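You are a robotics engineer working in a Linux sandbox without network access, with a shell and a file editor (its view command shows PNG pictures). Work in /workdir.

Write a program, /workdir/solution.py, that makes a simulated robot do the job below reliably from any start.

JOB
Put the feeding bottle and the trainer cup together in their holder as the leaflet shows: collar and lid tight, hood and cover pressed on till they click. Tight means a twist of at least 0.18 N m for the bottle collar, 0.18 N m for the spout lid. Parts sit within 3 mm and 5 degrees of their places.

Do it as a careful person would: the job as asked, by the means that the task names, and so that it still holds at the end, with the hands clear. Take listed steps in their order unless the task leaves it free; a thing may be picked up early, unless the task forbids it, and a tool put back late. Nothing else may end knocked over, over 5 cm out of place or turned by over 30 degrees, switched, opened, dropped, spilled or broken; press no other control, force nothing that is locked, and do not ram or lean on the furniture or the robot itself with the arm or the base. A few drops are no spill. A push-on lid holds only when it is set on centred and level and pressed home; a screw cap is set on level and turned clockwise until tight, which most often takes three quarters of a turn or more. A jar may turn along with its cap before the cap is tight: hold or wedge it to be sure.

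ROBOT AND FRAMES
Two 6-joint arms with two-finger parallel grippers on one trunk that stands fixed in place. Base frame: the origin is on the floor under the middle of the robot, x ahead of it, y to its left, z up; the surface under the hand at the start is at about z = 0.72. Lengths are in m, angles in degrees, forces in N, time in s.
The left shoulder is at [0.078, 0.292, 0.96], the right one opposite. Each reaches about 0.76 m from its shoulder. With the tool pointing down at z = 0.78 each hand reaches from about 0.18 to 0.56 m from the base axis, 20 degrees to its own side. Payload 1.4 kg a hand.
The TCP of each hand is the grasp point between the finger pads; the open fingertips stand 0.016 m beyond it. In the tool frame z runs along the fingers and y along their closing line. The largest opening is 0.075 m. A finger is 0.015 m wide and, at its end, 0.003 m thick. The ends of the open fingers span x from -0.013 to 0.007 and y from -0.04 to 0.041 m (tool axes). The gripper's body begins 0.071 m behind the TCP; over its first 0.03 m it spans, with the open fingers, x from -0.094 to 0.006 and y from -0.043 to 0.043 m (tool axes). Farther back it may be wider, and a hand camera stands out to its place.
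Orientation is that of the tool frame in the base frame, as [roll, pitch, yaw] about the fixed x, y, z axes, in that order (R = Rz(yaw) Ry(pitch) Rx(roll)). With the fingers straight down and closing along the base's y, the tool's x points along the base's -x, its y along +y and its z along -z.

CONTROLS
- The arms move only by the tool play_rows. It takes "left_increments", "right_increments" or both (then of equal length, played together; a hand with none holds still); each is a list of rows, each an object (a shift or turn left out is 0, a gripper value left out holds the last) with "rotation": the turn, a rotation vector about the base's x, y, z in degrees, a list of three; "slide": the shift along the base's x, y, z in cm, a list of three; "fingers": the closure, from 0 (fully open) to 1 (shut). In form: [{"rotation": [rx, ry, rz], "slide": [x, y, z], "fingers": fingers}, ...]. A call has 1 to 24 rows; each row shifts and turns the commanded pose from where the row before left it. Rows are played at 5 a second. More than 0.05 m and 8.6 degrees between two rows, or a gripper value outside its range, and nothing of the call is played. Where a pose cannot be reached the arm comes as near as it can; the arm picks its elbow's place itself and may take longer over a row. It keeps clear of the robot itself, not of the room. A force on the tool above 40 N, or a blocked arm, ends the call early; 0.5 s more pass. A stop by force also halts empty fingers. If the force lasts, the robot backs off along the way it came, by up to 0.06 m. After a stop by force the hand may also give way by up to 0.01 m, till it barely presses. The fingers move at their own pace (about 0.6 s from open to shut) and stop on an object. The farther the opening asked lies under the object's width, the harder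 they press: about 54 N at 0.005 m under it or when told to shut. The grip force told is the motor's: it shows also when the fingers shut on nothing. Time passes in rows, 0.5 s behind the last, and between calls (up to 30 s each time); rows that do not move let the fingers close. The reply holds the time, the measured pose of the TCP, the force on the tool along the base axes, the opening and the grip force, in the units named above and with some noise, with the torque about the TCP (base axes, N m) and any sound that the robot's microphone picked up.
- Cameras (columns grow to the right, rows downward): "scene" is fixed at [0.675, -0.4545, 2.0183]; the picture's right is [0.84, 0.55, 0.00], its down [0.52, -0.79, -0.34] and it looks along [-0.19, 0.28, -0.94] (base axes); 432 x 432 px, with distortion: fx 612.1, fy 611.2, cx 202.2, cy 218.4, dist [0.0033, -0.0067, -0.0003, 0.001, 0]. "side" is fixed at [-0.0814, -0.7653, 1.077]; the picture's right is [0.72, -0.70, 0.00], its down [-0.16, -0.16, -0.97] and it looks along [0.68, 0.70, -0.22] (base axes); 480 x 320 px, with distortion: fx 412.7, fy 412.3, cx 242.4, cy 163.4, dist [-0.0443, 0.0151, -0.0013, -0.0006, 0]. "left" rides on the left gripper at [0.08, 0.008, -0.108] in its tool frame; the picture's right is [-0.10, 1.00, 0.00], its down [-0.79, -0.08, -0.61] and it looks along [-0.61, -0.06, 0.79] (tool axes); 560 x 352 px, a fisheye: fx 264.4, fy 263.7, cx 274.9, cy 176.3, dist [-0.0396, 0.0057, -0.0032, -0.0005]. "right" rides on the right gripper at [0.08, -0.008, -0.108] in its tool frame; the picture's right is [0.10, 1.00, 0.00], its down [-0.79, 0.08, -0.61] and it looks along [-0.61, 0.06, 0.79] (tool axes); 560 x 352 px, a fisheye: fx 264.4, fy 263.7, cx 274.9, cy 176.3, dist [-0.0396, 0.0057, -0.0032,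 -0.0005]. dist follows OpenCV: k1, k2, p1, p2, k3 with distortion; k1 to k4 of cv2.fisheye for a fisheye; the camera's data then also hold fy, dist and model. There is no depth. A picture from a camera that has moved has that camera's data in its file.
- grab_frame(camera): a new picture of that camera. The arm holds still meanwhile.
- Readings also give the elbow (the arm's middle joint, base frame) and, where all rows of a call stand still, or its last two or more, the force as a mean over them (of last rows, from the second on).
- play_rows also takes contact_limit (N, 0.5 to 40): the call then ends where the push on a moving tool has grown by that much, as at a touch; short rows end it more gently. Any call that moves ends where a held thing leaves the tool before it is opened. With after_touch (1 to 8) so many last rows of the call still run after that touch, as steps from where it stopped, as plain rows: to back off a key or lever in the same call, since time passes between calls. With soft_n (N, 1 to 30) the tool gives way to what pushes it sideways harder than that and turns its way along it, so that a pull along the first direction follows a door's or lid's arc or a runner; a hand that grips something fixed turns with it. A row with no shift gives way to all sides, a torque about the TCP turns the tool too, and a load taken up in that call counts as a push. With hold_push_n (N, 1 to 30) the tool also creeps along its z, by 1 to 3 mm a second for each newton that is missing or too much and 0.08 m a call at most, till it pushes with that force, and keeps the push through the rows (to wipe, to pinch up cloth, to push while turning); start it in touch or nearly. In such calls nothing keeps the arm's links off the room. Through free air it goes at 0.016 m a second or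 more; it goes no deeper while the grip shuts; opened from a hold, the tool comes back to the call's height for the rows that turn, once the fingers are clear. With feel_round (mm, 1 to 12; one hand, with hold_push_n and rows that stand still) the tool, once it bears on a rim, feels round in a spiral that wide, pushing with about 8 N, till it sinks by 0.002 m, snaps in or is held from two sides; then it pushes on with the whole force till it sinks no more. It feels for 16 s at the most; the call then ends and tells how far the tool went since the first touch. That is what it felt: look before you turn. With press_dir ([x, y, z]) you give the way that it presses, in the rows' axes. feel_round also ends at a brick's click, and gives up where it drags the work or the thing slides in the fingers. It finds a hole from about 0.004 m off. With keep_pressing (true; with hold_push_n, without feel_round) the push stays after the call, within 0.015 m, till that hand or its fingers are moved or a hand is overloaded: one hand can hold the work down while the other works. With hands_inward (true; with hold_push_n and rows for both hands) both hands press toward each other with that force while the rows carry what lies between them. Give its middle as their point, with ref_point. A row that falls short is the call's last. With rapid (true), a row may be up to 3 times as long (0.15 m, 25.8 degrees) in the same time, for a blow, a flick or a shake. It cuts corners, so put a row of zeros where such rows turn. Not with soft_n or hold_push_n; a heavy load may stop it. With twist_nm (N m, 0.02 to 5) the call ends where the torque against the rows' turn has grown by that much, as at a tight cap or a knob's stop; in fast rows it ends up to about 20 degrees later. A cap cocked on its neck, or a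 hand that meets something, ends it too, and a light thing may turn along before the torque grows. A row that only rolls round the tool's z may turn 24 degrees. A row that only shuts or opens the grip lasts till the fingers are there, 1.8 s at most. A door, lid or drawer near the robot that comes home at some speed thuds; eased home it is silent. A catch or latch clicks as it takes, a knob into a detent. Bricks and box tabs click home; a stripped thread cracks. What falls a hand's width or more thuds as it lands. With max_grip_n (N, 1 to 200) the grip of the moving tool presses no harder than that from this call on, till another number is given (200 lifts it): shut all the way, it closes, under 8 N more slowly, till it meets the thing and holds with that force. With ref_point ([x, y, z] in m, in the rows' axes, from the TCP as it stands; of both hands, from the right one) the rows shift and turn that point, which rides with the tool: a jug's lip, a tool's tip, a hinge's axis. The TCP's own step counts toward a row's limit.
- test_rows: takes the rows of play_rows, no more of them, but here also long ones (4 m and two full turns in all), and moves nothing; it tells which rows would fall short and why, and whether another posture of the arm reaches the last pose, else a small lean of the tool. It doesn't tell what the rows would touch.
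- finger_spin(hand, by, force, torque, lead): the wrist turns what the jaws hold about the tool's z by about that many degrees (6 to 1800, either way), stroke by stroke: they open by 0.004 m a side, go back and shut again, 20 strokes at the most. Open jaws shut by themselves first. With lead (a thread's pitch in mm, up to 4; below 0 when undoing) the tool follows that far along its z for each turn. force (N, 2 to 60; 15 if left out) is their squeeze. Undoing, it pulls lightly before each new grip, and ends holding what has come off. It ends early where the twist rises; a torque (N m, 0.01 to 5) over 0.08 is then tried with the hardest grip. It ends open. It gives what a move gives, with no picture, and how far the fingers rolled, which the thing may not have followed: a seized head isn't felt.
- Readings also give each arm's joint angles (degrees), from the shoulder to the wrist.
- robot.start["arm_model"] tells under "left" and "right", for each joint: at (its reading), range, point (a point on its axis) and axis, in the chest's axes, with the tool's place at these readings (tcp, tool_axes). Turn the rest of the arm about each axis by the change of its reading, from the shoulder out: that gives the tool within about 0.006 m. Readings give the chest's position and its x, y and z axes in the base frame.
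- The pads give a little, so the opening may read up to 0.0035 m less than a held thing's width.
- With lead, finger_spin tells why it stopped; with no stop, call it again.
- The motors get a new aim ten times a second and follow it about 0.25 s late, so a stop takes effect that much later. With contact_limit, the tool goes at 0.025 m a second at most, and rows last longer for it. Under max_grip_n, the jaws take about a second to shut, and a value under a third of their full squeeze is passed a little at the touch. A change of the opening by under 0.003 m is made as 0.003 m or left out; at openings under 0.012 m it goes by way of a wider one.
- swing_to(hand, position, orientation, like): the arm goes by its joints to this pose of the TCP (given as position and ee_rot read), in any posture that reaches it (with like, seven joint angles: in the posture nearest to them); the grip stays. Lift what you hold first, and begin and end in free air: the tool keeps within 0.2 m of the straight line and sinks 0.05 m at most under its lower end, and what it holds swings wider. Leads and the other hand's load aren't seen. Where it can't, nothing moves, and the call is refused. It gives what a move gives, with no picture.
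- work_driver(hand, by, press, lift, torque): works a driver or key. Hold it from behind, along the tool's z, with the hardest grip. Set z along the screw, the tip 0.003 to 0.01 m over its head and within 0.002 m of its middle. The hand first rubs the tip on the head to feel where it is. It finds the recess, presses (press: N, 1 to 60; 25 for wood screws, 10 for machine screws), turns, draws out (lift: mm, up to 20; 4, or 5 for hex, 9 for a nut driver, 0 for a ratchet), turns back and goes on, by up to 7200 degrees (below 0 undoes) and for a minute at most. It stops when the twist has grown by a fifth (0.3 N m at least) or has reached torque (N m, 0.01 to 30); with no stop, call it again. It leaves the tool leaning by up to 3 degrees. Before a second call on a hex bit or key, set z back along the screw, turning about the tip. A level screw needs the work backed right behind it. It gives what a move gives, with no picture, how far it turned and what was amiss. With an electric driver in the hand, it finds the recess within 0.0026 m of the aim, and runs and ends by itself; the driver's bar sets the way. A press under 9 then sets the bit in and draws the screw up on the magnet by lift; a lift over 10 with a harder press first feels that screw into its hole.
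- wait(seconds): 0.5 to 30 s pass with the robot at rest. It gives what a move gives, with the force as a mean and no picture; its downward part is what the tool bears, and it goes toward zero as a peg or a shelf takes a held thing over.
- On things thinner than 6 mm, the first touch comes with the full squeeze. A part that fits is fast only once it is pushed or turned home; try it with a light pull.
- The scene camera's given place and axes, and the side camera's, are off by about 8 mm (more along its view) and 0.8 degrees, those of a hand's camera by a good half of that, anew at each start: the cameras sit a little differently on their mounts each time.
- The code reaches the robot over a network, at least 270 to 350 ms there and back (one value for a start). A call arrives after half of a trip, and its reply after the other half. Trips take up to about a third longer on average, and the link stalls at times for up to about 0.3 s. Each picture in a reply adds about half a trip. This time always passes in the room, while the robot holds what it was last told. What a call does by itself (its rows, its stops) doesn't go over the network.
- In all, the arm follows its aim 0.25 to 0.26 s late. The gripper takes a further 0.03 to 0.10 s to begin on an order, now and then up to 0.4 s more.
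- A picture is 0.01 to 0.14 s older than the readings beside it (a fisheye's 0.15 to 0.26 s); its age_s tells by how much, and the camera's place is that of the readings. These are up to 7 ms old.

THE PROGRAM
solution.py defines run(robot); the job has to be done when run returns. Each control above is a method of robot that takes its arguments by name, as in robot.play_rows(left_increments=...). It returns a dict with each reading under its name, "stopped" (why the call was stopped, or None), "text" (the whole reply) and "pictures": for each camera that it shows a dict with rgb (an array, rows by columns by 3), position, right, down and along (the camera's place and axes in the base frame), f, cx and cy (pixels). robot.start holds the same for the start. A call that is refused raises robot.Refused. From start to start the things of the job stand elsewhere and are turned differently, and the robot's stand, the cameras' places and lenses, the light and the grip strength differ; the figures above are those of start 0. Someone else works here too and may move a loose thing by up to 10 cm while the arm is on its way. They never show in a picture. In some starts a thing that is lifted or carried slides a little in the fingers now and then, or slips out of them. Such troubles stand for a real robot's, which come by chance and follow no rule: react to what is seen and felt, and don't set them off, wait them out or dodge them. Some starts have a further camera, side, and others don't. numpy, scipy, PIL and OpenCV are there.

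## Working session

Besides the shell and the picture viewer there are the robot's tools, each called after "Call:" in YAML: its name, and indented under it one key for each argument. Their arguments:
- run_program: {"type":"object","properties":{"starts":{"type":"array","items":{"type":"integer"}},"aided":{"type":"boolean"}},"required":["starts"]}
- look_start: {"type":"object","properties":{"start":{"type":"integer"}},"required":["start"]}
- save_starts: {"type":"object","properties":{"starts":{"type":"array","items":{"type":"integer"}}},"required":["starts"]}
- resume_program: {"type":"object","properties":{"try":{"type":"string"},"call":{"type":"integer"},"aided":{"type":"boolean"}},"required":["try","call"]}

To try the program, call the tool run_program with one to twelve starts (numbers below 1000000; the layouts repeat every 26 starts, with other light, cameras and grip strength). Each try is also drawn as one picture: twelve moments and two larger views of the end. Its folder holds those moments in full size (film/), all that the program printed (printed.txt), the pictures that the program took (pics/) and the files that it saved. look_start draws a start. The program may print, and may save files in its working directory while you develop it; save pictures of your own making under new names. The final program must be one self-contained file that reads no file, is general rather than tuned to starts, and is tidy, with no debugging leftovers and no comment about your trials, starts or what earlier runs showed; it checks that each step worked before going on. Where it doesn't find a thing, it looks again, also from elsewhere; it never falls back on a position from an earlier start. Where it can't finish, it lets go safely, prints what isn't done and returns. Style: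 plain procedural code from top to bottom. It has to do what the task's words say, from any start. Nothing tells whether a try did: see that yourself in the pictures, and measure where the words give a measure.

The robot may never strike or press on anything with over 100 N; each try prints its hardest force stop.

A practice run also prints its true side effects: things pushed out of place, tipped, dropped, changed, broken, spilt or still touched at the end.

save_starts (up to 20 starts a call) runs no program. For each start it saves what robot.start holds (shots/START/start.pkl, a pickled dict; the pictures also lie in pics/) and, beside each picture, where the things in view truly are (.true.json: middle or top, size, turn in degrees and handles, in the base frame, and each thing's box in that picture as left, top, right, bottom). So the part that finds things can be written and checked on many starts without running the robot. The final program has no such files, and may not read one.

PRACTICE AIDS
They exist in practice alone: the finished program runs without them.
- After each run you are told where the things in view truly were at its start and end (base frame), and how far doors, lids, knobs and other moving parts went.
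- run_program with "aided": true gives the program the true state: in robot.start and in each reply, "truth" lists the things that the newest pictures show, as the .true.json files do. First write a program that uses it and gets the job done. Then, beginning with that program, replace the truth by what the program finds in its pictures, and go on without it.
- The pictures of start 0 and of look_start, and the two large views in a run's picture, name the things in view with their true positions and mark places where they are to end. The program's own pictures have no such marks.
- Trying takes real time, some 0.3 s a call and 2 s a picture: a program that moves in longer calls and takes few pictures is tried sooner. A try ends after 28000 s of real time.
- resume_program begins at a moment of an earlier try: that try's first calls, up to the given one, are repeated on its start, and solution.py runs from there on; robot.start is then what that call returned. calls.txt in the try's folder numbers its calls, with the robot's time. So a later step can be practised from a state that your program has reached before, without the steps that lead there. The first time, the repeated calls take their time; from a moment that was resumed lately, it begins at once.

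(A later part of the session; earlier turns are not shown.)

```bash
cd /workdir && cat src/e_motion.py
```

```text
# ---------------------------------------------------------------- moving the hands

FULL_OPENING = 0.075
FINGERTIP = np.array([0.004, 0.0, 0.016])
DEAD_BAND = np.radians([0.15, 0.8, 0.5, 0.38, 0.35, 0.34])      # how far a joint's command leads before the joint moves
STIFFNESS = np.array([80.0, 80.0, 80.0, 10.0, 10.0, 10.0])       # N m for each radian
POSTURE = np.radians([10, 35, 85, 35, 90, 0])
SIDE = dict(left=1, right=-1)
OTHER = dict(left="right", right="left")


class Trouble(Exception):
    """A step did not work."""


def play(hand, commands, opening=None, **options):
    """Plays rows that lead through the commanded poses. If the grip goes slack they end early: the next look shows why."""
    state, rows = NOW[hand], []
    for before, after in zip([state["command"]] + commands, commands):
        step = step_between(before, after)
        count = int(max(np.linalg.norm(step[:3]) / 0.045, np.linalg.norm(step[3:]) / np.radians(8))) + 1
        rows += [dict(slide=(100 * step[:3] / count).tolist(), rotation=np.degrees(step[3:] / count).tolist()) for _ in range(count)]
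    if opening is not None:
        rows[0]["fingers"] = float(np.clip(1 - opening / FULL_OPENING, 0, 1))
    for first in range(0, len(rows), 24):
        reply = note(NOW["robot"].play_rows(**{hand + "_increments": rows[first:first + 24]}, **options))
        if reply["stopped"] or "reach" in reply["text"]:
            state["command"] = state["read"]
            if "left the tool" in str(reply["stopped"]):
                return reply
            raise Trouble(f"the {hand} hand was stopped: {reply['stopped'] or 'out of reach'}")
    state["command"] = commands[-1]
    return reply


def reading_for(hand, T, angles):
    """What the tool reads when it is truly at T, in about this posture."""
    return nudged(T, -tool_error(hand, bend_slope(hand, angles)))


def pose_with(hand, angles):
    """Where the tool truly is at these joint angles."""
    return nudged(forward(hand, angles)[0], tool_error(hand, bend_slope(hand, angles)))


def joints_for(hand, T, angles=POSTURE, margin=2):
    """The joint angles with which the tool is truly at T, or as near as it comes."""
    for _ in range(2):
        angles = joints_near(hand, reading_for(hand, T, angles), angles, margin, 8)
    return angles


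def lead_of(hand):
    """How far each joint's command is ahead of the joint."""
    return joints_near(hand, NOW[hand]["command"], NOW[hand]["angles"], rounds=6) - NOW[hand]["angles"]


def strain_for(hand, angles, push):
    """How far the soft joints' commands must lie beyond the joints for this downward push (N)."""
    return -push * forward(hand, angles)[1][2] / STIFFNESS


def follow(hand, path, push=0.0, **options):
    """Leads the tool through true poses. Each joint's command runs ahead by what its friction and the push take."""
    angles, lead, commands = NOW[hand]["angles"], np.clip(lead_of(hand), -DEAD_BAND, DEAD_BAND), []
    for T, force in zip(path, np.broadcast_to(push, len(path))):
        goal = joints_for(hand, T, angles)
        angles, lead = goal, np.clip(lead + 4 * (goal - angles), -DEAD_BAND, DEAD_BAND)
        commands.append(forward(hand, angles + lead + strain_for(hand, angles, force))[0])
    return play(hand, commands, **options)


def ease_off(hand):
    """Takes all push off the tool, which stays where it is."""
    step = step_between(NOW[hand]["command"], NOW[hand]["read"])
    play(hand, [nudged(NOW[hand]["command"], share * step) for share in (0.25, 0.5, 0.75, 1)])


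def distance(A, B):
    return np.linalg.norm(LEVER * step_between(A, B))


def line_to(hand, target, pace=0.025):
    here = pose_of(hand)
    step = step_between(here, target)
    count = int(max(np.linalg.norm(step[:3]) / pace, np.linalg.norm(step[3:]) / np.radians(5))) + 1
    return [nudged(here, share * step) for share in np.arange(1, count + 1) / count]


def glide(hand, target, pace=0.025):
    """One straight move to a true pose of the tool."""
    return follow(hand, line_to(hand, target, pace))


def sweep(hand, path, opening):
    """A move through free air. The joints' lead at its end shows where their commands truly are."""
    before = NOW[hand]["angles"]
    follow(hand, path, opening=opening)
    lead, moved = lead_of(hand), NOW[hand]["angles"] - before
    expected = np.where(abs(moved) > 0.03, np.sign(moved) * (DEAD_BAND + np.radians(0.08)), np.clip(lead, -DEAD_BAND, DEAD_BAND))
    excess = lead - np.clip(lead, expected - 0.5 * DEAD_BAND, expected + 0.5 * DEAD_BAND)
    NOW[hand]["command"] = forward(hand, NOW[hand]["angles"] + lead - np.clip(0.6 * excess, -DEAD_BAND, DEAD_BAND))[0]


def settle(hand, target, tolerance=0.001, tries=4, pace=0.006):
    """Moves and corrects till the tool is at the target, more exactly sideways than in height."""
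    for _ in range(tries):
        miss = step_between(pose_of(hand), target)
        if np.linalg.norm(miss[:3] * (1, 1, 0.5)) < tolerance and np.linalg.norm(miss[3:]) < 20 * tolerance:
            return
        glide(hand, target, pace)


def set_fingers(hand, opening, force=200):
    return play(hand, [NOW[hand]["command"]] * 3, opening, max_grip_n=force)


def tool_pose(tip, yaw, tilt):
    """The tool with its fingertips at a point, tilted away from the robot's side and turned about the vertical."""
    R = yaw_turn(yaw) @ turn(np.radians([0, -tilt, 0])) @ DOWN
    return pose(tip - R @ FINGERTIP, R)


def tool_yaw(T):
    return np.degrees(np.arctan2(-T[0, 1], T[1, 1]))


def tilt_of(T):
    return np.degrees(np.arctan2(-T[2, 0], -T[2, 2]))


def swung(T, centre, degrees):
    """T turned about the vertical through the centre."""
    return pose(centre, yaw_turn(degrees)) @ pose(-centre) @ T


def bearing_from(hand, point):
    return np.degrees(np.arctan2(*(point - ARMS[hand]["points"][0])[1::-1]))


def reachable(hand, T, push=0.0, margin=7):
    """Whether the arm can take its tool to this true pose, and push down there."""
    angles = joints_for(hand, T, margin=margin)
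    low, high = ARMS[hand]["range"].T + np.radians([[3], [-3]])
    strained = angles + strain_for(hand, angles, push)
    return distance(pose_with(hand, angles), T) < 0.0015 and (low < strained).all() and (strained < high).all() and strained[2] > 0.3


def carried_by(carrier):
    return [name for name in PARTS if name in KNOWN and CARRIER.get(name) == carrier]


def with_load(name):
    """The thing and all that moves with it."""
    return [name] + [part for load in carried_by(name) for part in with_load(load)]


def obstacles(hand, ignored=()):
    """Points on all that the hand must keep clear of: things, the tray's posts and rim, the leaflet and the other hand."""
    names = KNOWN - set(ignored) - set(with_load(hand)) - {"tray"}
    points = [apply(pose_of(name), SURFACE[name]) for name in sorted(names)]
    if OTHER[hand] not in ignored:
        points.append(apply(pose_of(OTHER[hand]), surface_points(gripper_solids(NOW[OTHER[hand]]["opening"]) + WRIST)))
    if "tray" in KNOWN:
        points.append(apply(pose_of("tray"), np.r_[TRAY_RELIEF, LEAFLET]))
    return np.vstack(points)


def hand_solids(hand, opening=None):
    """The convex solids of a hand and of what it holds."""
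    solids = gripper_solids(NOW[hand]["opening"] if opening is None else opening) + WRIST
    return solids + [block(1000 * apply(MEAN[name], SURFACE[name]), DARK) for name in carried_by(hand)]


def clearance(solids, T, points, floor=TRAY_TOP):
    """About the least distance between the solids, placed at T, and the points or the floor."""
    local = apply(inverse(T), points[np.linalg.norm(points - T[:3, 3], axis=1) < 0.3])
    gaps = [apply(T, solid["corners"])[:, 2].min() - floor for solid in solids]
    for solid in solids:
        near = local[((local > solid["corners"].min(0) - 0.04) & (local < solid["corners"].max(0) + 0.04)).all(1)]
        gaps.append((near @ solid["planes"][:, :3].T + solid["planes"][:, 3]).max(1).min(initial=0.04))
    return min(gaps)


def travel(hand, target, opening=None):
    """Up, across at the lowest height that clears everything, and down to the target."""
    here, solids, points = pose_of(hand), hand_solids(hand), obstacles(hand)
    lowest = min(here[2, 3], target[2, 3]) if KNOWN >= set(PARTS) else TRAY_TOP + 0.17
    for height in np.arange(lowest, 1.02, 0.012):
        first, last = (joints_for(hand, raised(T, max(0, height - T[2, 3]))) for T in (here, target))
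        rows = int(max(distance(pose_with(hand, first), pose_with(hand, last)) / 0.025, abs(last - first).max() / np.radians(6))) + 1
        path = [pose_with(hand, angles) for angles in np.linspace(first, last, 2 * rows + 1)]
        if all(clearance(solids, T, points) > 0.018 for T in path):
            break
    for leg, (goal, nearness) in enumerate(((path[0], 0.004), (path[-1], 0.008), (target, 0.004))):
        for attempt in range(3):
            miss = step_between(pose_of(hand), goal)
            if np.linalg.norm(miss[:3]) < nearness and np.linalg.norm(miss[3:]) < 0.05:
                break
            sweep(hand, path[2::2] if (leg, attempt) == (1, 0) else line_to(hand, goal), opening if leg else None)
    if distance(pose_of(hand), target) > 0.025:
        raise Trouble(f"the {hand} hand does not get to its place")


def park(hand):
    """Takes the hand out of the way."""
    middle = pose_of("holder")[1, 3] if "holder" in KNOWN else 0.07 * SIDE[hand]
    target = tool_pose(np.array([0.33, middle + 0.35 * SIDE[hand], 0.94]), -42 * SIDE[hand], 22)
    if distance(pose_of(hand), target) > 0.025:
        travel(hand, target, FULL_OPENING)


def watch(hand, point, sinking):
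    """Brings the idle hand to where its camera sees the point from the side, clear of the other hand as that sinks."""
    worker, solids, eye = OTHER[hand], hand_solids(hand, FULL_OPENING), MEAN[hand + " camera"][:3, 3]
    points = obstacles(hand)
    points = np.r_[points + 0.03 * UP, points, points - sinking * UP]
    floor = TRAY_TOP + max([0.03] + [height_of(name) - 0.015 for name in loose_parts()])
    screens = placed_solids({name: (SHAPES[name], pose_of(name)) for name in KNOWN if np.linalg.norm(pose_of(name)[:2, 3] - point[:2]) > 0.03})
    apart = {yaw: abs(yaw - tool_yaw(pose_of(worker))) for yaw in -SIDE[hand] * np.arange(15, 96, 10)}
    views = [(abs(apart[yaw] - 75) / 25 + 20 * far + abs(tilt - 35) / 60, yaw, tilt, far)
             for yaw in apart if apart[yaw] > 38 for tilt in (20, 35, 48) for far in (0.22, 0.25, 0.28, 0.31, 0.35, 0.4)]
    for _, yaw, tilt, far in sorted(views):
        R, sight = tool_pose(point, yaw, tilt)[:3, :3], unit(FINGERTIP - eye)
        T = pose(point - R @ (eye + far * sight), R)
        rays = unit(point + np.array([[-0.025], [0], [0.025]]) * R[:, 1] - apply(T, eye))
        if cast(screens, apply(T, eye), rays).min() > far and clearance(solids, T, points, floor) > 0.028 and reachable(hand, T):
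            return travel(hand, T, FULL_OPENING)
```

```bash
cd /workdir && cat src/f_job.py
```

```text
# ---------------------------------------------------------------- looking round

SEARCH_ORDER = ["cup", "ring", "lid", "cover", "vent", "hood", "teat", "bottle", "collar"]
VIEWS = [(-0.09, 0.11, 0), (-0.06, 0.17, -25), (-0.1, 0.04, 0), (-0.03, 0.28, -50), (-0.16, 0.22, 0)]


def inspect(hand, view):
    """Looks over one side of the tray, forgets the parts that are gone from their places and searches for all unknown ones."""
    x, y, yaw = view
    park(OTHER[hand])
    tray = pose_of("tray")
    travel(hand, tool_pose(apply(tray, (x, y * SIDE[hand], 0.21)), yaw_of(tray) + yaw * SIDE[hand], 15), FULL_OPENING)
    pic = take_picture(hand)
    if not NOW[hand].get("placed"):
        NOW[hand]["placed"] = find_tray(pic)
    if NOW[hand]["placed"]:
        KNOWN.difference_update(name for name in fit(pic)[1] & loose_parts() if level_distance(pose_of(name), pose_of(hand + " camera")) < 0.33)
        for name in SEARCH_ORDER:
            if name not in KNOWN:
                search(pic, name)
        fit(pic)


def survey():
    """Finds tray, holder and parts, and with them how far each hand is from its readings."""
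    for hand in HANDS:
        park(hand)
        if not find_fingers(hand, [NOW["robot"].start["pictures"][hand], take_picture(hand)]):
            raise Trouble(f"the {hand} hand's camera does not see its fingers")
    find_tray(take_picture("scene"))
    for hand in HANDS:
        for number, view in enumerate(VIEWS):
            if number < 2 or not NOW[hand]["placed"]:
                inspect(hand, view)
        if not NOW[hand]["placed"]:
            raise Trouble(f"the {hand} hand's camera does not find the tray")


def locate(name):
    """Looks from one place after another till the part is found."""
    hands = sorted(HANDS, key=lambda hand: -SIDE[hand] * (pose_of(name)[1, 3] - pose_of("tray")[1, 3]))
    for hand, view in [(hand, view) for views in (VIEWS[:2], VIEWS[2:]) for hand in hands for view in views]:
        if name not in KNOWN:
            inspect(hand, view)
    return name in KNOWN


# ---------------------------------------------------------------- taking a part to its seat

# For each part: what it goes on and where it comes to rest there; how far above that seat it is clear of everything (entry)
# and where it has to be well centred (catch); the height of the fingertips on it, its width there and the grip force;
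# and how far it sinks when it is screwed or snapped on.
STEPS = dict(
    bottle=dict(base="holder", seat=(0, 0.052, 0.005), entry=0.018, catch=0.018, tips=0.082, width=0.052, force=25),
    vent=dict(base="bottle", seat=(0, 0, 0.0495), entry=0.079, catch=0.011, tips=0.0822, width=0.017, force=15),
    teat=dict(base="vent", seat=(0, 0, 0.0806), entry=0.009, catch=0.009, tips=0.0055, width=0.027, force=6, squeezed=0.025),
    collar=dict(base="bottle", seat=(0, 0, 0.1215), entry=0.050, catch=0.011, tips=0.005, width=0.049, force=25, screw=0.0048),
    hood=dict(base="collar", seat=(0, 0, 0.0204), entry=0.035, catch=0.005, tips=0.007, width=0.0476, force=18, snap=0.002),
    cup=dict(base="holder", seat=(0, -0.052, 0.005), entry=0.018, catch=0.018, tips=0.048, width=0.056, force=25),
    ring=dict(base="cup", seat=(0, 0, 0.069), entry=0.066, catch=0.021, tips=-0.004, width=0.0566, force=20),
    lid=dict(base="cup", seat=(0, 0, 0.078), entry=0.012, catch=0.012, tips=0.008, width=0.056, force=25, screw=0.004),
    cover=dict(base="lid", seat=(0, 0, 0.0242), entry=0.025, catch=0.006, tips=0.007, width=0.0546, force=18, snap=0.002),
)
TIGHT_PUSH, SNAP_PUSH, TIGHT_TWIST = 26, 42, 0.28
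SEATED = set()


def jar_of(name):
    return name if STEPS[name]["base"] == "holder" else jar_of(STEPS[name]["base"])


def seat_of(name, yaw=0.0):
    """The pose in which the part comes to rest."""
    return pose(apply(pose_of(STEPS[name]["base"]), STEPS[name]["seat"]), yaw_turn(yaw))


def off_seat(name):
    """How far the part is from its seat, sideways and in height, and how far it leans against its base."""
    T = inverse(pose_of(STEPS[name]["base"])) @ pose_of(name)
    off = T[:3, 3] - STEPS[name]["seat"]
    return np.hypot(off[0], off[1]), off[2], lean_of(T)


def on_seat(name):
    sideways, height, lean = off_seat(name)
    return sideways < 0.003 and -0.004 - STEPS[name].get("screw", 0.001) < height < 0.003 and lean < 5


def opening_for(name):
    return min(FULL_OPENING, STEPS[name]["width"] + (0.012 if name == "vent" else 0.02))


def grip_on(name, yaw, tilt, higher=0.0, deeper=0.0):
    """A pose of the tool in the part's frame, with the fingers closing across the part's axis."""
    return tool_pose((STEPS[name]["tips"] + higher) * UP, yaw, tilt) @ pose(deeper * UP)


def upright_grasp(name, yaw, tilt):
    return tool_pose(apply(pose_of(name), STEPS[name]["tips"] * UP), yaw, tilt)


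def touches_only_pads(name, grip):
    points, width = SURFACE[name], STEPS[name]["width"]
    wide = points[np.hypot(points[:, 0], points[:, 1]) > width / 2 + 0.002]
    return (clearance(PALM + WRIST, grip, points, -1) > 0.005
            and all(clearance(gripper_solids(opening), grip, wide, -1) > 0.0004 for opening in (width, opening_for(name))))


def hold_cost(hand, T, solids, points, lift, push=0):
    """How awkward and cramped it is to have the tool at T and to lift it from there (inf if that cannot be done)."""
    awkward = abs(wrapped(tool_yaw(T) - bearing_from(hand, T[:3, 3])))
    if awkward > 112 or not (reachable(hand, T, push) and reachable(hand, raised(T, lift))):
        return np.inf
    room, floor = clearance(solids, T, points, -1), ground_at(T[:3, 3])
    if room < 0.002 or clearance(solids[:6], T, points, floor) < 0.0015 or clearance(solids[6:], T, points) < 0.008:
        return np.inf
    return awkward / 40 + 150 * max(0, 0.02 - room) + 1.2 * (not reachable(hand, raised(T, lift + 0.04)))


def best_seating(name, hand, grip):
    """The cost of seating the part with this grip on it, and the part's yaw that suits the hand best."""
    step, stack = STEPS[name], [part for part in with_load(jar_of(name)) if part != name]
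    below = np.vstack([apply(pose_of(part), SURFACE[part]) for part in stack + ["holder"]])
    if clearance(gripper_solids(step["width"]) + WRIST, seat_of(name) @ grip, below, -1) < -0.002:
        return np.inf, 0
    solids, points = gripper_solids(opening_for(name)) + WRIST, obstacles(hand, stack + [name, OTHER[hand]])
    return min((hold_cost(hand, seat_of(name, yaw) @ grip, solids, points, step["entry"] + 0.016, SNAP_PUSH * ("snap" in step)), yaw)
               for yaw in range(0, 360, 15))


def plan_grasp(name):
    """Chooses the hand and the tool's pose on a standing or lying part: best one with which the part can be seated at once."""
    part, solids, options = pose_of(name), gripper_solids(opening_for(name)) + WRIST, []
    if lean_of(part) < 25:
        part = upright_grasp(name, yaw_of(part), 0) @ inverse(grip_on(name, 0, 0))
        ways, yaws = [(tilt, 0, 0) for tilt in (22, 30, 38, 46, 54)], np.arange(0, 360, 15)
    else:
        ways, yaws = [(tilt, *depth) for tilt in range(-178, 180, 10) for depth in ((0.008, 0.007), (0.004, 0.003))], np.arange(0, 360, 7.5)
    for hand in HANDS:
        across = 5 * max(0, -SIDE[hand] * (part[1, 3] - pose_of("holder")[1, 3]))
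        for way in ways:
            grips = [(yaw, grip_on(name, yaw, *way)) for yaw in yaws]
            grips = [(yaw, grip) for yaw, grip in grips if (part @ grip)[2, 2] < -0.55 and abs((part @ grip)[2, 1]) < (0.7 if name == "ring" else 0.2)]
            cost = across + abs(way[0] - 22) / 10 + 0.5 * (way[2] == 0.003) + min(15, best_seating(name, hand, grips[0][1])[0]) if grips else 0
            options += [(cost + 4 * abs((part @ grip)[2, 1]) + (name == "ring") * abs(wrapped(yaw, 180)) / 45, hand, grip) for yaw, grip in grips]
    best, points = (np.inf, None, None), {hand: obstacles(hand, [name, OTHER[hand]]) for hand in HANDS}
    for cost, hand, grip in sorted(options, key=lambda option: option[0]):
        if cost < best[0] and touches_only_pads(name, grip):
            best = min(best, (cost + hold_cost(hand, part @ grip, solids, points[hand], 0.05), hand, part @ grip), key=lambda option: option[0])
    if best[0] == np.inf:
        raise Trouble(f"no hand can take the {name}")
    print(name, best[1], round(tilt_of(inverse(part) @ best[2])), 'yaw %.0f cost %.1f' % (tool_yaw(best[2]), best[0]))
    return best[1:]


def look_twice(hand):
    """Looks with the hand's own camera, from the side with the other's, and with its own again. Returns what they confirm."""
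    look(hand) if carried_by(hand) else None
    return look(OTHER[hand])[0] | look(hand)[0]


def close_on(name, hand, force):
    """Shuts the fingers on the part, which moves with the hand from now on."""
    set_fingers(hand, STEPS[name].get("squeezed", 0), force)
    if not -0.006 < NOW[hand]["opening"] - STEPS[name]["width"] < 0.003:
        set_fingers(hand, opening_for(name))
        raise Trouble(f"the fingers do not hold the {name}")
    attach(name, hand, np.r_[0.0006, 0.003, 0.0004, np.radians([2, 1, 1])])
    centre_in_fingers(name)


def see_in_hand(name, hand, slide=0.0, pivot=0.0, twice=True):
    """Finds how the part sits in the fingers, even if it has slid."""
    if NOW[hand]["opening"] < 0.004:
        raise Trouble(f"the {name} has slipped out of the fingers")
    for slide, pivot in ((slide, pivot), (3, 8), (7, 18)):
        loosen(name, slide, pivot)
        if name in (look_twice(hand) if twice else look(hand)[0]):
            return
    raise Trouble(f"the {name} is not seen in the fingers")


def height_to_clear(name, tool):
    """How far the tool has to rise till its fingertips are clear of the part."""
    return apply(pose_of(name), SURFACE[name])[:, 2].max() - apply(tool, FINGERTIP)[2] + 0.016


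def take_hold(name, hand, grasp, force):
    """Brings the fingers down round the part, looking at it on the way, and grips it."""
    planned, above = pose_of(name), height_to_clear(name, grasp) + 0.004
    tips = apply(inverse(planned) @ grasp, FINGERTIP)
    park(OTHER[hand])
    travel(hand, raised(grasp, above), opening_for(name))
    set_fingers(hand, opening_for(name))
    for heights in ((above, 0.008), (0,), ()):
        seen = name in look(hand)[0]
        shift = apply(pose_of(name), tips) - apply(planned, tips)
        if np.linalg.norm(shift) > 0.012 or pose_of(name)[:3, 2] @ planned[:3, 2] < 0.96:
            raise Trouble(f"the {name} has been moved")
        if not seen:
            if name not in SEATED:
                forget(name)
            raise Trouble(f"the {name} is not where it was")
        for height in heights:
            settle(hand, raised(pose(shift) @ grasp, height), min(0.0025, 0.001 + height / 5))
    close_on(name, hand, force)


def back_off(name, hand):
    glide(hand, raised(pose_of(hand), height_to_clear(name, pose_of(hand))), 0.01)


def put_down(name, hand):
    """Sets a held part on a free spot of the tray, as near to upright as the hand can turn it. The vent tube is laid down."""
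    solids, points = hand_solids(hand, opening_for(name)), obstacles(hand, [OTHER[hand]])
    spots = apply(pose_of("tray"), [(x, y, 0.001) for x in np.arange(-0.065, 0.07, 0.026) for y in np.arange(-0.225, 0.23, 0.025)])
    spots = [spot for spot in spots if np.linalg.norm(points[:, :2] - spot[:2], axis=1).min() > 0.03]
    turns = [tool_pose(np.zeros(3), yaw, tilt) for yaw in range(-135, 136, 15) for tilt in range(-38, 47, 4)]
    for T in sorted(turns, key=lambda T: abs(lean_of(T @ MEAN[name]) - 80 * (name == "vent")) - abs(tool_yaw(T)) / 100):
        surface = apply(T @ MEAN[name], SURFACE[name])
        foot = np.r_[surface[:, :2].mean(0), surface[:, 2].min()]
        places = [pose(spot - foot) @ T for spot in spots]
        costs = [hold_cost(hand, place, solids[:-1], points, 0.03) + 4 * place[0, 3] if clearance(solids[-1:], place, points, -1) > 0.01 else np.inf
                 for place in places]
        if min(costs, default=np.inf) < np.inf:
            park(OTHER[hand])
            travel(hand, raised(places[np.argmin(costs)], 0.02))
            settle(hand, places[np.argmin(costs)], 0.002)
            break
    else:
        raise Trouble(f"there is no room to put the {name} down")
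    set_fingers(hand, opening_for(name))
    glide(hand, raised(pose_of(hand), 0.06), 0.01)
    forget(name)


def holding_pose(name, yaw, height):
    """Where the tool is when the part in it stands this high over its seat."""
    return raised(seat_of(name, yaw), height) @ inverse(MEAN[name])


def set_on(name, hand, yaw):
    """Lowers the held part onto its seat, watched from the side. A short dip shows first whether it is well centred."""
    step = STEPS[name]
    entry, catch = step["entry"], step["catch"]
    travel(hand, holding_pose(name, yaw, entry + 0.014))
    watch(OTHER[hand], seat_of(name)[:3, 3] + (catch + step["tips"] * (name == "vent")) * UP, entry + 0.014)
    see_in_hand(name, hand, 2, 3)
    if entry > catch:
        settle(hand, holding_pose(name, yaw, entry + 0.005), 0.002)
        settle(hand, holding_pose(name, yaw, catch + 0.012), 0.002)
        see_in_hand(name, hand, 1, 2)
    for _ in range(4):
        if not reachable(hand, holding_pose(name, yaw, catch), margin=3):
            raise Trouble(f"the {name} has turned in the fingers")
        settle(hand, holding_pose(name, yaw, catch + 0.005), 0.001)
        see_in_hand(name, hand)
        settle(hand, holding_pose(name, yaw, catch + 0.003), 0.0006, 5)
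        glide(hand, holding_pose(name, yaw, catch - 0.005), 0.002)
        see_in_hand(name, hand, 1, 5)
        _, height, lean = off_seat(name)
        print('dip %.1f %.1f' % (1000 * (height - catch), lean))
        if height < catch - 0.002 and lean < 5:
            break
        glide(hand, raised(pose_of(hand), 0.009), 0.003)
    else:
        raise Trouble(f"the {name} does not go on")
    glide(hand, holding_pose(name, yaw, 0.005 if name == "ring" else -0.002), 0.002)
    see_in_hand(name, hand, 1, 3)
    print('down', np.array(off_seat(name)) * (1000, 1000, 1))


def press_home(name, hand):
    """Pushes harder and harder till the click is heard."""
    set_fingers(hand, 0, 30)
    T, pushes = pose_of(hand), np.arange(0, SNAP_PUSH + 1, 6)
    for before, push in zip(pushes, pushes[1:]):
        if "snap" in follow(hand, [T] * 3, np.linspace(before, push, 4)[1:]).get("heard", ""):
            SEATED.add(name)
            return
    raise Trouble(f"the {name} does not click")


def rest_on_base(name):
    """From now on the part moves with its base, and is expected on its seat."""
    step = STEPS[name]
    attach(name, step["base"], spread(2, 6, 4, 1))
    seat = np.subtract(step["seat"], step.get("snap", 0) * UP)
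    sigmas = spread(2, 0.5, 0.3, 0) if step["base"] == "holder" else spread(1, 2, 1.5, 0)
    impose(name, np.eye(6)[:5], np.r_[seat - MEAN[name][:3, 3], np.cross(MEAN[name][:3, 2], UP)[:2]], sigmas[:5])


def release(name, hand):
    ease_off(hand)
    set_fingers(hand, opening_for(name))
    rest_on_base(name)
    doubt(jar_of(name), spread(0.7, 0, 0, 0))
    back_off(name, hand)
    seen = name in look_twice(hand)
    print('rest', np.array(off_seat(name)) * (1000, 1000, 1))
    if not (seen and on_seat(name)):
        raise Trouble(f"the {name} is not seen on its seat")


def bring(name):
    """Takes the part from wherever it is to its seat. If the first grip does not allow that, it is only stood up."""
    if not locate(name):
        raise Trouble(f"the {name} is not to be found")
    if on_seat(name) and "snap" not in STEPS[name]:
        rest_on_base(name)
        return SEATED.add(name)
    hand, grasp = plan_grasp(name)
    take_hold(name, hand, grasp, STEPS[name]["force"])
    see_in_hand(name, hand, twice=False)
    glide(hand, raised(pose_of(hand), 0.045 if name == "vent" else 0.02), 0.008)
    see_in_hand(name, hand, twice=False)
    cost, yaw = best_seating(name, hand, inverse(MEAN[name]))
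    if cost == np.inf:
        return put_down(name, hand)
    set_on(name, hand, yaw)
    if "snap" in STEPS[name]:
        press_home(name, hand)
    release(name, hand)
    SEATED.add(name)


# ---------------------------------------------------------------- screwing

def plan_turning(name):
    """The hand and tilt that can turn the cap far in one stroke and push on it, with the tool's lowest and highest yaw."""
    solids, options = gripper_solids(opening_for(name)) + WRIST, []
    for hand in HANDS:
        points = obstacles(hand, with_load(jar_of(name)) + [OTHER[hand]])
        detour = 60 * level_distance(pose_of(hand), pose_of(name))
        for tilt in (22, 30, 38, 46):
            free = []
            for yaw in bearing_from(hand, pose_of(name)[:3, 3]) + np.arange(-65, 66, 5):
                grasp = upright_grasp(name, yaw, tilt)
                free = free + [yaw] if reachable(hand, grasp, TIGHT_PUSH + 6) and clearance(solids, grasp, points) > 0.012 else []
                if len(free) > 10:
                    options.append((2 * tilt + detour - 5 * len(free), hand, tilt, free[0], free[-1]))
    if not options:
        raise Trouble(f"no hand can turn the {name}")
    print('turning', min(options)[1:])
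    return min(options)[1:]


def open_on_cap(name, hand):
    """Lets go of a cap that is on its neck, and looks where it and its jar are now."""
    ease_off(hand)
    set_fingers(hand, opening_for(name))
    doubt("holder", spread(0.5, 0, 0, 0.5))
    doubt(jar_of(name), spread(1.5, 0, 0, 0))
    attach(name, STEPS[name]["base"], spread(3, 2, 3, 0))
    impose(name, np.eye(6)[[0, 1, 3, 4]], np.r_[-MEAN[name][:2, 3], np.cross(MEAN[name][:3, 2], UP)[:2]], spread(0.6, 0, 0.7, 0)[[0, 1, 3, 4]])
    if name == "lid":
        doubt("ring", spread(0.3, 0.3, 0.3, 40))
    look(hand)


def regrip(name, hand, tilt, yaw):
    """Swings the open fingers round the cap to this yaw and grips it again."""
    start = tool_yaw(pose_of(hand))
    follow(hand, [upright_grasp(name, between, tilt) for between in np.linspace(start, yaw, int(abs(yaw - start) / 6) + 2)[1:]])
    look(hand)
    settle(hand, upright_grasp(name, yaw, tilt), 0.001)
    close_on(name, hand, 200)


def turn_cap(name, hand, by):
    T, centre = pose_of(hand), pose_of(name)[:3, 3]
    follow(hand, [swung(T, centre, a) for a in np.linspace(0, by, int(abs(by) / 6) + 2)], 4)
    return swung(T, centre, by)


def align_handles(hand, tilt, low, high):
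    """Turns the closed cup in its socket till the handles lie along the holder."""
    for _ in range(5):
        off = wrapped(yaw_of(pose_of("ring")) - yaw_of(pose_of("holder")) - 90, 180)
        print('handles off', off)
        if abs(off) < 2.5:
            return
        by = -np.clip(off, low - high, high - low)
        regrip("lid", hand, tilt, (low + high - by) / 2)
        turn_cap("lid", hand, by)
        open_on_cap("lid", hand)
    raise Trouble("the handles do not lie along the holder")


def screw_tight(name):
    """Turns the cap stroke by stroke. At each stroke's end a firm push wedges the jar in its socket and the twist is read."""
    hand, tilt, low, high = plan_turning(name)
    take_hold(name, hand, upright_grasp(name, high, tilt), 200)
    for stroke in range(16):
        T, centre, twists = turn_cap(name, hand, low - high + 36 * (stroke > 0)), pose_of(name)[:3, 3], [0]
        if stroke:
            follow(hand, [T] * 4, np.linspace(10, TIGHT_PUSH, 4))
            twists = [follow(hand, [swung(T, centre, -first - a) for a in (3, 6, 9, 12)], TIGHT_PUSH)[hand + "_torque"][2] for first in (0, 12, 24)]
            print('twists', twists)
        open_on_cap(name, hand)
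        if min(twists[-2:]) > TIGHT_TWIST:
            break
        regrip(name, hand, tilt, high)
    else:
        raise Trouble(f"the {name} does not get tight")
    if name == "lid":
        align_handles(hand, tilt, low, high)
    back_off(name, hand)
    look(hand)
    print('rest', np.array(off_seat(name)) * (1000, 1000, 1))


# ---------------------------------------------------------------- the job

def let_go(name):
    """After a mishap: puts down what a hand still holds, forgets where a stray part is, and takes both hands away."""
    for hand in HANDS:
        ease_off(hand)
        if CARRIER.get(name) == hand and name in SEATED:
            open_on_cap(name, hand)
        elif CARRIER.get(name) == hand and NOW[hand]["opening"] > 0.004:
            put_down(name, hand)
    if name in CARRIER and name not in SEATED:
        forget(name)
    for hand in sorted(HANDS, key=lambda hand: level_distance(pose_of(hand), pose_of("holder"))):
        park(hand)


def fit_part(name):
    """Seats and fastens one part, beginning anew after a mishap. True if that is done."""
    mishap = False
    for _ in range(7):
        try:
            if mishap:
                let_go(name)
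                mishap = False
            if name not in SEATED:
                bring(name)
            if name in SEATED:
                if "screw" in STEPS[name]:
                    screw_tight(name)
                return True
        except Trouble as trouble:
            print(f"TROUBLE {trouble}")
            mishap = True
            if "to be found" in str(trouble): break
    return False


def run(robot):
    start_belief(robot)
    SEATED.clear()
    survey()
    for name in PARTS:
        if not fit_part(name):
            break
    for hand in HANDS:
        park(hand)
```

```bash
cd /workdir && cat build.py dev.py devlib.py summ.py show.py s1.py s2.py trace.txt; ls; ls runs | tail -30
```

```text
"""build.py            -> final solution
   build.py dev [script.py] [run n] -> dev build; with run n: state after call n of that run"""
import sys, glob, pickle, base64
src = ''.join(open(f).read() for f in sorted(glob.glob('/workdir/src/[a-z]_*.py')))
a = sys.argv[1:]
if a:
    a = a[1:]; script = ''
    if a and a[0].endswith('.py'): script = open(a[0]).read(); a = a[1:]
    state, n = None, 0
    if a:
        n = int(a[1]); state = base64.b64encode(pickle.load(open(f'/workdir/runs/{a[0]}/log.pkl', 'rb'))['states'][n]).decode()
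    src += f"\nSTATE = {state!r}\nSTATE_N = {n}\nTRACE = {open('/workdir/trace.txt').read().split()}\n" + open('/workdir/dev.py').read() + '\n' + script
open('/workdir/solution.py', 'w').write(src)


# ================================================================ dev only
import pickle, zlib, base64, traceback, time
np.set_printoptions(suppress=True, linewidth=200, precision=1)
TN = dict(bottle='feeding bottle', vent='vent tube', teat='bottle teat', collar='bottle collar', hood='bottle hood', cup='trainer cup',
          ring='handle ring', lid='spout lid', cover='spout cover', holder='twin holder')
DEV = dict(n=0, truth={}, looks=[], calls=[], states={}, focus=None, verbose=True)
CENTRE = dict(bottle=.064, vent=.045, teat=.021, collar=.012, hood=.0228, cup=.045, ring=-.0205, lid=.0245, cover=.0175, holder=.011)


def dev_state(small=False):
    now = {k: v for k, v in NOW.items() if k not in ('robot',)}
    now['reply'] = {k: v for k, v in NOW['reply'].items() if k not in ('pictures', 'arm_model')}
    return zlib.compress(pickle.dumps(dict(NOW=now, MEAN=MEAN, SLOT=SLOT, CARRIER=CARRIER, KNOWN=KNOWN, COV=COV, ARMS=ARMS, truth=DEV['truth'])), 1)


def dev_restore(blob):
    d = pickle.loads(zlib.decompress(blob))
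    for k in ('NOW', 'MEAN', 'SLOT', 'CARRIER', 'KNOWN', 'ARMS'):
        globals()[k].clear(); globals()[k].update(d[k])
    COV[:] = d['COV']; DEV['truth'] = d['truth']


class Spy:
    def __init__(s, robot):
        s.robot, s.start, s.Refused = robot, robot.start, robot.Refused

    def __getattr__(s, name):
        def call(**k):
            if 'reply' in NOW:
                DEV['states'][DEV['n']] = dev_state()
            r = getattr(s.robot, name)(**k)
            DEV['n'] += 1
            DEV['calls'].append(dict(n=DEV['n'], name=name, args=k, reply={a: b for a, b in r.items() if a != 'pictures'}))
            for t in r.get('truth') or []:
                DEV['truth'][t['name']] = dict(t, n=DEV['n'])
            if name == 'grab_frame':
                p = r['pictures'][k['camera']]
                DEV['looks'].append(dict(n=DEV['n'], cam=k['camera'], pic={a: b for a, b in p.items() if a != 'rgb'},
                                         png=cv2.imencode('.png', p['rgb'])[1], truth=r.get('truth')))
            elif name != 'test_rows':
                h = 'left' if 'left_increments' in k or k.get('hand') == 'left' else 'right'
                rows = k.get(h + '_increments', [])
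                sl = np.sum([q.get('slide', [0, 0, 0]) for q in rows], 0) * 10 if rows else 0
                ro = np.sum([q.get('rotation', [0, 0, 0]) for q in rows], 0) if rows else 0
                extra = {a: b for a, b in r.items() if not a.startswith(('stopped', 'left_', 'right_', 'chest', 'left joints', 'right joints')) and a not in ('text', 'pictures', 'truth', 'time_s', 'stopped')}
                opts = {a: b for a, b in k.items() if 'increments' not in a}
                moved = (np.array(r[h + '_position']) - NOW[h]['read'][:3, 3]) * 1000
                if DEV['verbose'] or r['stopped'] or extra:
                    print(f"  #{DEV['n']} t{r['time_s']:.0f} {h[0]} {len(rows)}x cmd{sl} rot{ro} mv{moved} F{np.array(r[h + '_wrist_force'])} Tz{r[h + '_torque'][2]:.2f} op{r[h + '_opening'] * 1000:.1f} g{r[h + '_grasp_force']:.0f}",
                          opts or '', r['stopped'] or '', extra or '')
            return r
        return call


def true_pose_text(name):
    t = DEV['truth'].get(TN.get(name))
    if not t or 'twin holder' not in DEV['truth']:
        return ''
    h = DEV['truth']['twin holder']
    rel = np.array(t['centre']) - h['centre'] + [0, 0, .011]
    mine = apply(pose_of(name), (0, 0, CENTRE[name])) - pose_of('holder')[:3, 3]
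    return f"{name}{'' if t['n'] == DEV['n'] else '(old)'} true{(rel - [0, 0, CENTRE[name]]) * 1000} yaw{t.get('yaw')} tilt{t.get('tilt')} err{(mine - rel) * 1000} lean{lean_of(pose_of(name)):.1f}"


_fit = fit
def fit(pic, *a, **k):
    good, bad = _fit(pic, *a, **k)
    f = DEV['focus']
    names = [f, STEPS[f]['base']] if f else []
    if DEV['verbose'] or bad:
        print(f" #{DEV['n']} fit {pic['name'][0]}", *[('' if n in good else '?') + true_pose_text(n) + ' |' for n in names if n in KNOWN and n != 'holder'], f'BAD {sorted(bad)}' if bad else '')
    return good, bad


def traced(fn):
    def inner(*a, **k):
        if a and isinstance(a[0], str) and a[0] in PARTS:
            DEV['focus'] = a[0]
        print(f"== #{DEV['n']} {fn.__name__}", *[x for x in a if not isinstance(x, (np.ndarray, dict))])
        return fn(*a, **k)
    return inner


for _n in TRACE:
    if _n in globals():
        globals()[_n] = traced(globals()[_n])

_run = run
def run(robot):
    spy = Spy(robot)
    for t in robot.start.get('truth') or []:
        DEV['truth'][t['name']] = dict(t, n=0)
    try:
        if STATE:
            dev_restore(base64.b64decode(STATE)); DEV['n'] = STATE_N
            NOW['robot'] = spy
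            if 'left_position' in robot.start:
                note(robot.start)
            script()
        elif 'script' in globals():
            start_belief(spy); script()
        else:
            _run(spy)
    except Exception:
        traceback.print_exc(file=__import__('sys').stdout)
    print(' '*3000)
    DEV['states'][DEV['n']] = dev_state()
    pickle.dump(dict(calls=DEV['calls'], start={a: b for a, b in robot.start.items() if a != 'pictures'}, looks=DEV['looks'], states=DEV['states']), open('log.pkl', 'wb'))
import glob, pickle, zlib, sys, re, json, time
for f in sorted(glob.glob('/workdir/src/[a-z]_*.py')): exec(compile(open(f).read(), f, 'exec'))
STATE=None; TRACE=[]
exec(open('/workdir/dev.py').read())
np.set_printoptions(suppress=True, linewidth=220, precision=2)
from mont import mont
def load_run(run):
    return pickle.load(open(glob.glob(f'/workdir/runs/{run}*/log.pkl')[0], 'rb'))
def pic_at(L, n):
    e = next(e for e in L['looks'] if e['n'] == n)
    return prepare(dict(e['pic'], rgb=cv2.imdecode(e['png'], 1), name=e['cam']))
def overlay(pic, k=2):
    im = cv2.resize(pic['rgb'], None, fx=k, fy=k, interpolation=cv2.INTER_CUBIC)
    cam = pose_of(pic['name']+' camera'); th = scene_things(pic['name'])
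    e = expected_edges(pic, cam, th, [n for n in th if n not in HANDS or n == pic['name']])
    if len(e['points']):
        uv, n, g = edge_geometry(pic, cam, e)
        for p, c in zip(uv, e['contrast']):
            q = (p+.5)*k-.5
            cv2.circle(im, (int(q[0]*16), int(q[1]*16)), 14, (255,0,0) if np.linalg.norm(c) > .12 else (255,255,0), -1, cv2.LINE_AA, 4)
    return im
def crop(im, pic, name, k, half=70):
    uv = (project(pic, apply(inverse(pose_of(pic['name']+' camera')), apply(pose_of(name), (0,0,CENTRE.get(name,0)))))*k).astype(int)
    im = np.pad(im, ((half*k,)*2, (half*k,)*2, (0,0)))
    uv = np.clip(uv, 0, np.array(im.shape[1::-1])-2*half*k)
    return im[uv[1]:uv[1]+2*half*k, uv[0]:uv[0]+2*half*k]
# summ.py RUNPREFIX : one compact line per start
import sys, glob, re
for d in sorted(glob.glob(f'/workdir/runs/{sys.argv[1]}*'), key=lambda d: int(d.split('start')[1])):
    out = []; last = ''; nt = 0
    for l in open(d + '/printed.txt'):
        l = l.rstrip()
        m = re.match(r'(bottle|vent|teat|collar|hood|cup|ring|lid|cover) (left|right) (\S+)', l)
        if m: out.append(f" | {m[1]} {m[2][0]}{m[3]}"); nt = 0
        elif l.startswith('dip'):
            h, a = map(float, l.split()[1:]); out.append('.' if h < -2 and a < 5 else f' d{h}/{a}')
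        elif l.startswith('twists'):
            t = min(eval(l[7:])[1:] or [0]); nt += 1
            if t > .28: out.append(' t%d:%.2f' % (nt, t))
        elif l.startswith('handles'): out.append(' h%.0f' % float(l.split()[-1]))
        elif l.startswith(('TROUBLE', 'Not done', 'NOTE')) or 'Error' in l: out.append(' !!' + last + ' ' + re.sub(r'\s+', ' ', l.replace('TROUBLE the ',''))[:90])
        elif "'heard'" in l: out.append(' ' + re.search(r"'heard': '([^']*)'", l)[1] + re.search(r'F\[.*? (\S+?) *\]', l)[1] + (last if 'snap' not in l else ''))
        elif 'left the tool' in l: out.append(' L' + last)
        m = re.search(r'#(\d+)', l)
        if m: last = '#' + m[1]
    print(d.split('/')[-1], last, ''.join(out))
# show.py run name half k n1 n2 ... : crops with the belief after each look
from devlib import *
L = load_run(sys.argv[1]); name = sys.argv[2]; half, k = int(sys.argv[3]), int(sys.argv[4]); ims = []
for n in map(int, sys.argv[5:]):
    dev_restore(L['states'][abs(n)]); pic = pic_at(L, abs(n))
    im = overlay(pic, k) if n > 0 else cv2.resize(pic['rgb'], None, fx=k, fy=k, interpolation=cv2.INTER_CUBIC)
    im = crop(im, pic, name, k, half) if half else im
    im = np.ascontiguousarray(im[::-1, ::-1] if pic['name'] != 'scene' else im)
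    cv2.putText(im, str(n), (5, 18), 0, .6, (255,255,255), 2); ims.append(im)
mont(ims, max(1, 1700//ims[0].shape[1]))
def script():
    DEV['verbose'] = False
    survey()
    DEV['verbose'] = True
    for n in PARTS:
        if not fit_part(n): break
    DEV['verbose'] = False
    for hand in HANDS: park(hand)
def script():
    DEV['focus']='teat'
    grip('teat','left',6)
    see_in_hand('teat','left',twice=False)
    set_down('teat','left',-30)
    release('teat','left')
survey locate bring take_hold set_on release screw_tight press_home align_handles put_down let_go
base.py
build.py
bundle.py
cam0.py
dev.py
devlib.py
ffit.py
kfit.py
kin.py
mont.py
off.py
pics
probe1.py
probe2.py
runs
s1.py
s2.py
s3.py
shapes0.py
shots
show.py
solution.py
src
start0
summ.py
sysid.py
sysid2.py
t1.py
t10.py
t11.py
t2.py
t3.py
t4.py
t5.py
t6.py
t7.py
t8.py
t9.py
t_col.py
t_dbg.py
t_find.py
t_log.py
tmp
trace.txt
x1.py
x10.py
x11.py
x12.py
x2.py
x3.py
x4.py
x5.py
x6.py
x7.py
x8.py
x9.py
018_start7
019_start0
019_start1
019_start11
019_start2
019_start3
019_start7
020_start7
021_start1
021_start10
021_start12
021_start13
021_start2
021_start4
021_start5
021_start6
021_start8
021_start9
022_start1
022_start10
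022_start13
022_start14
022_start16
022_start17
022_start2
022_start3
022_start5
022_start6
022_start8
022_start9
```

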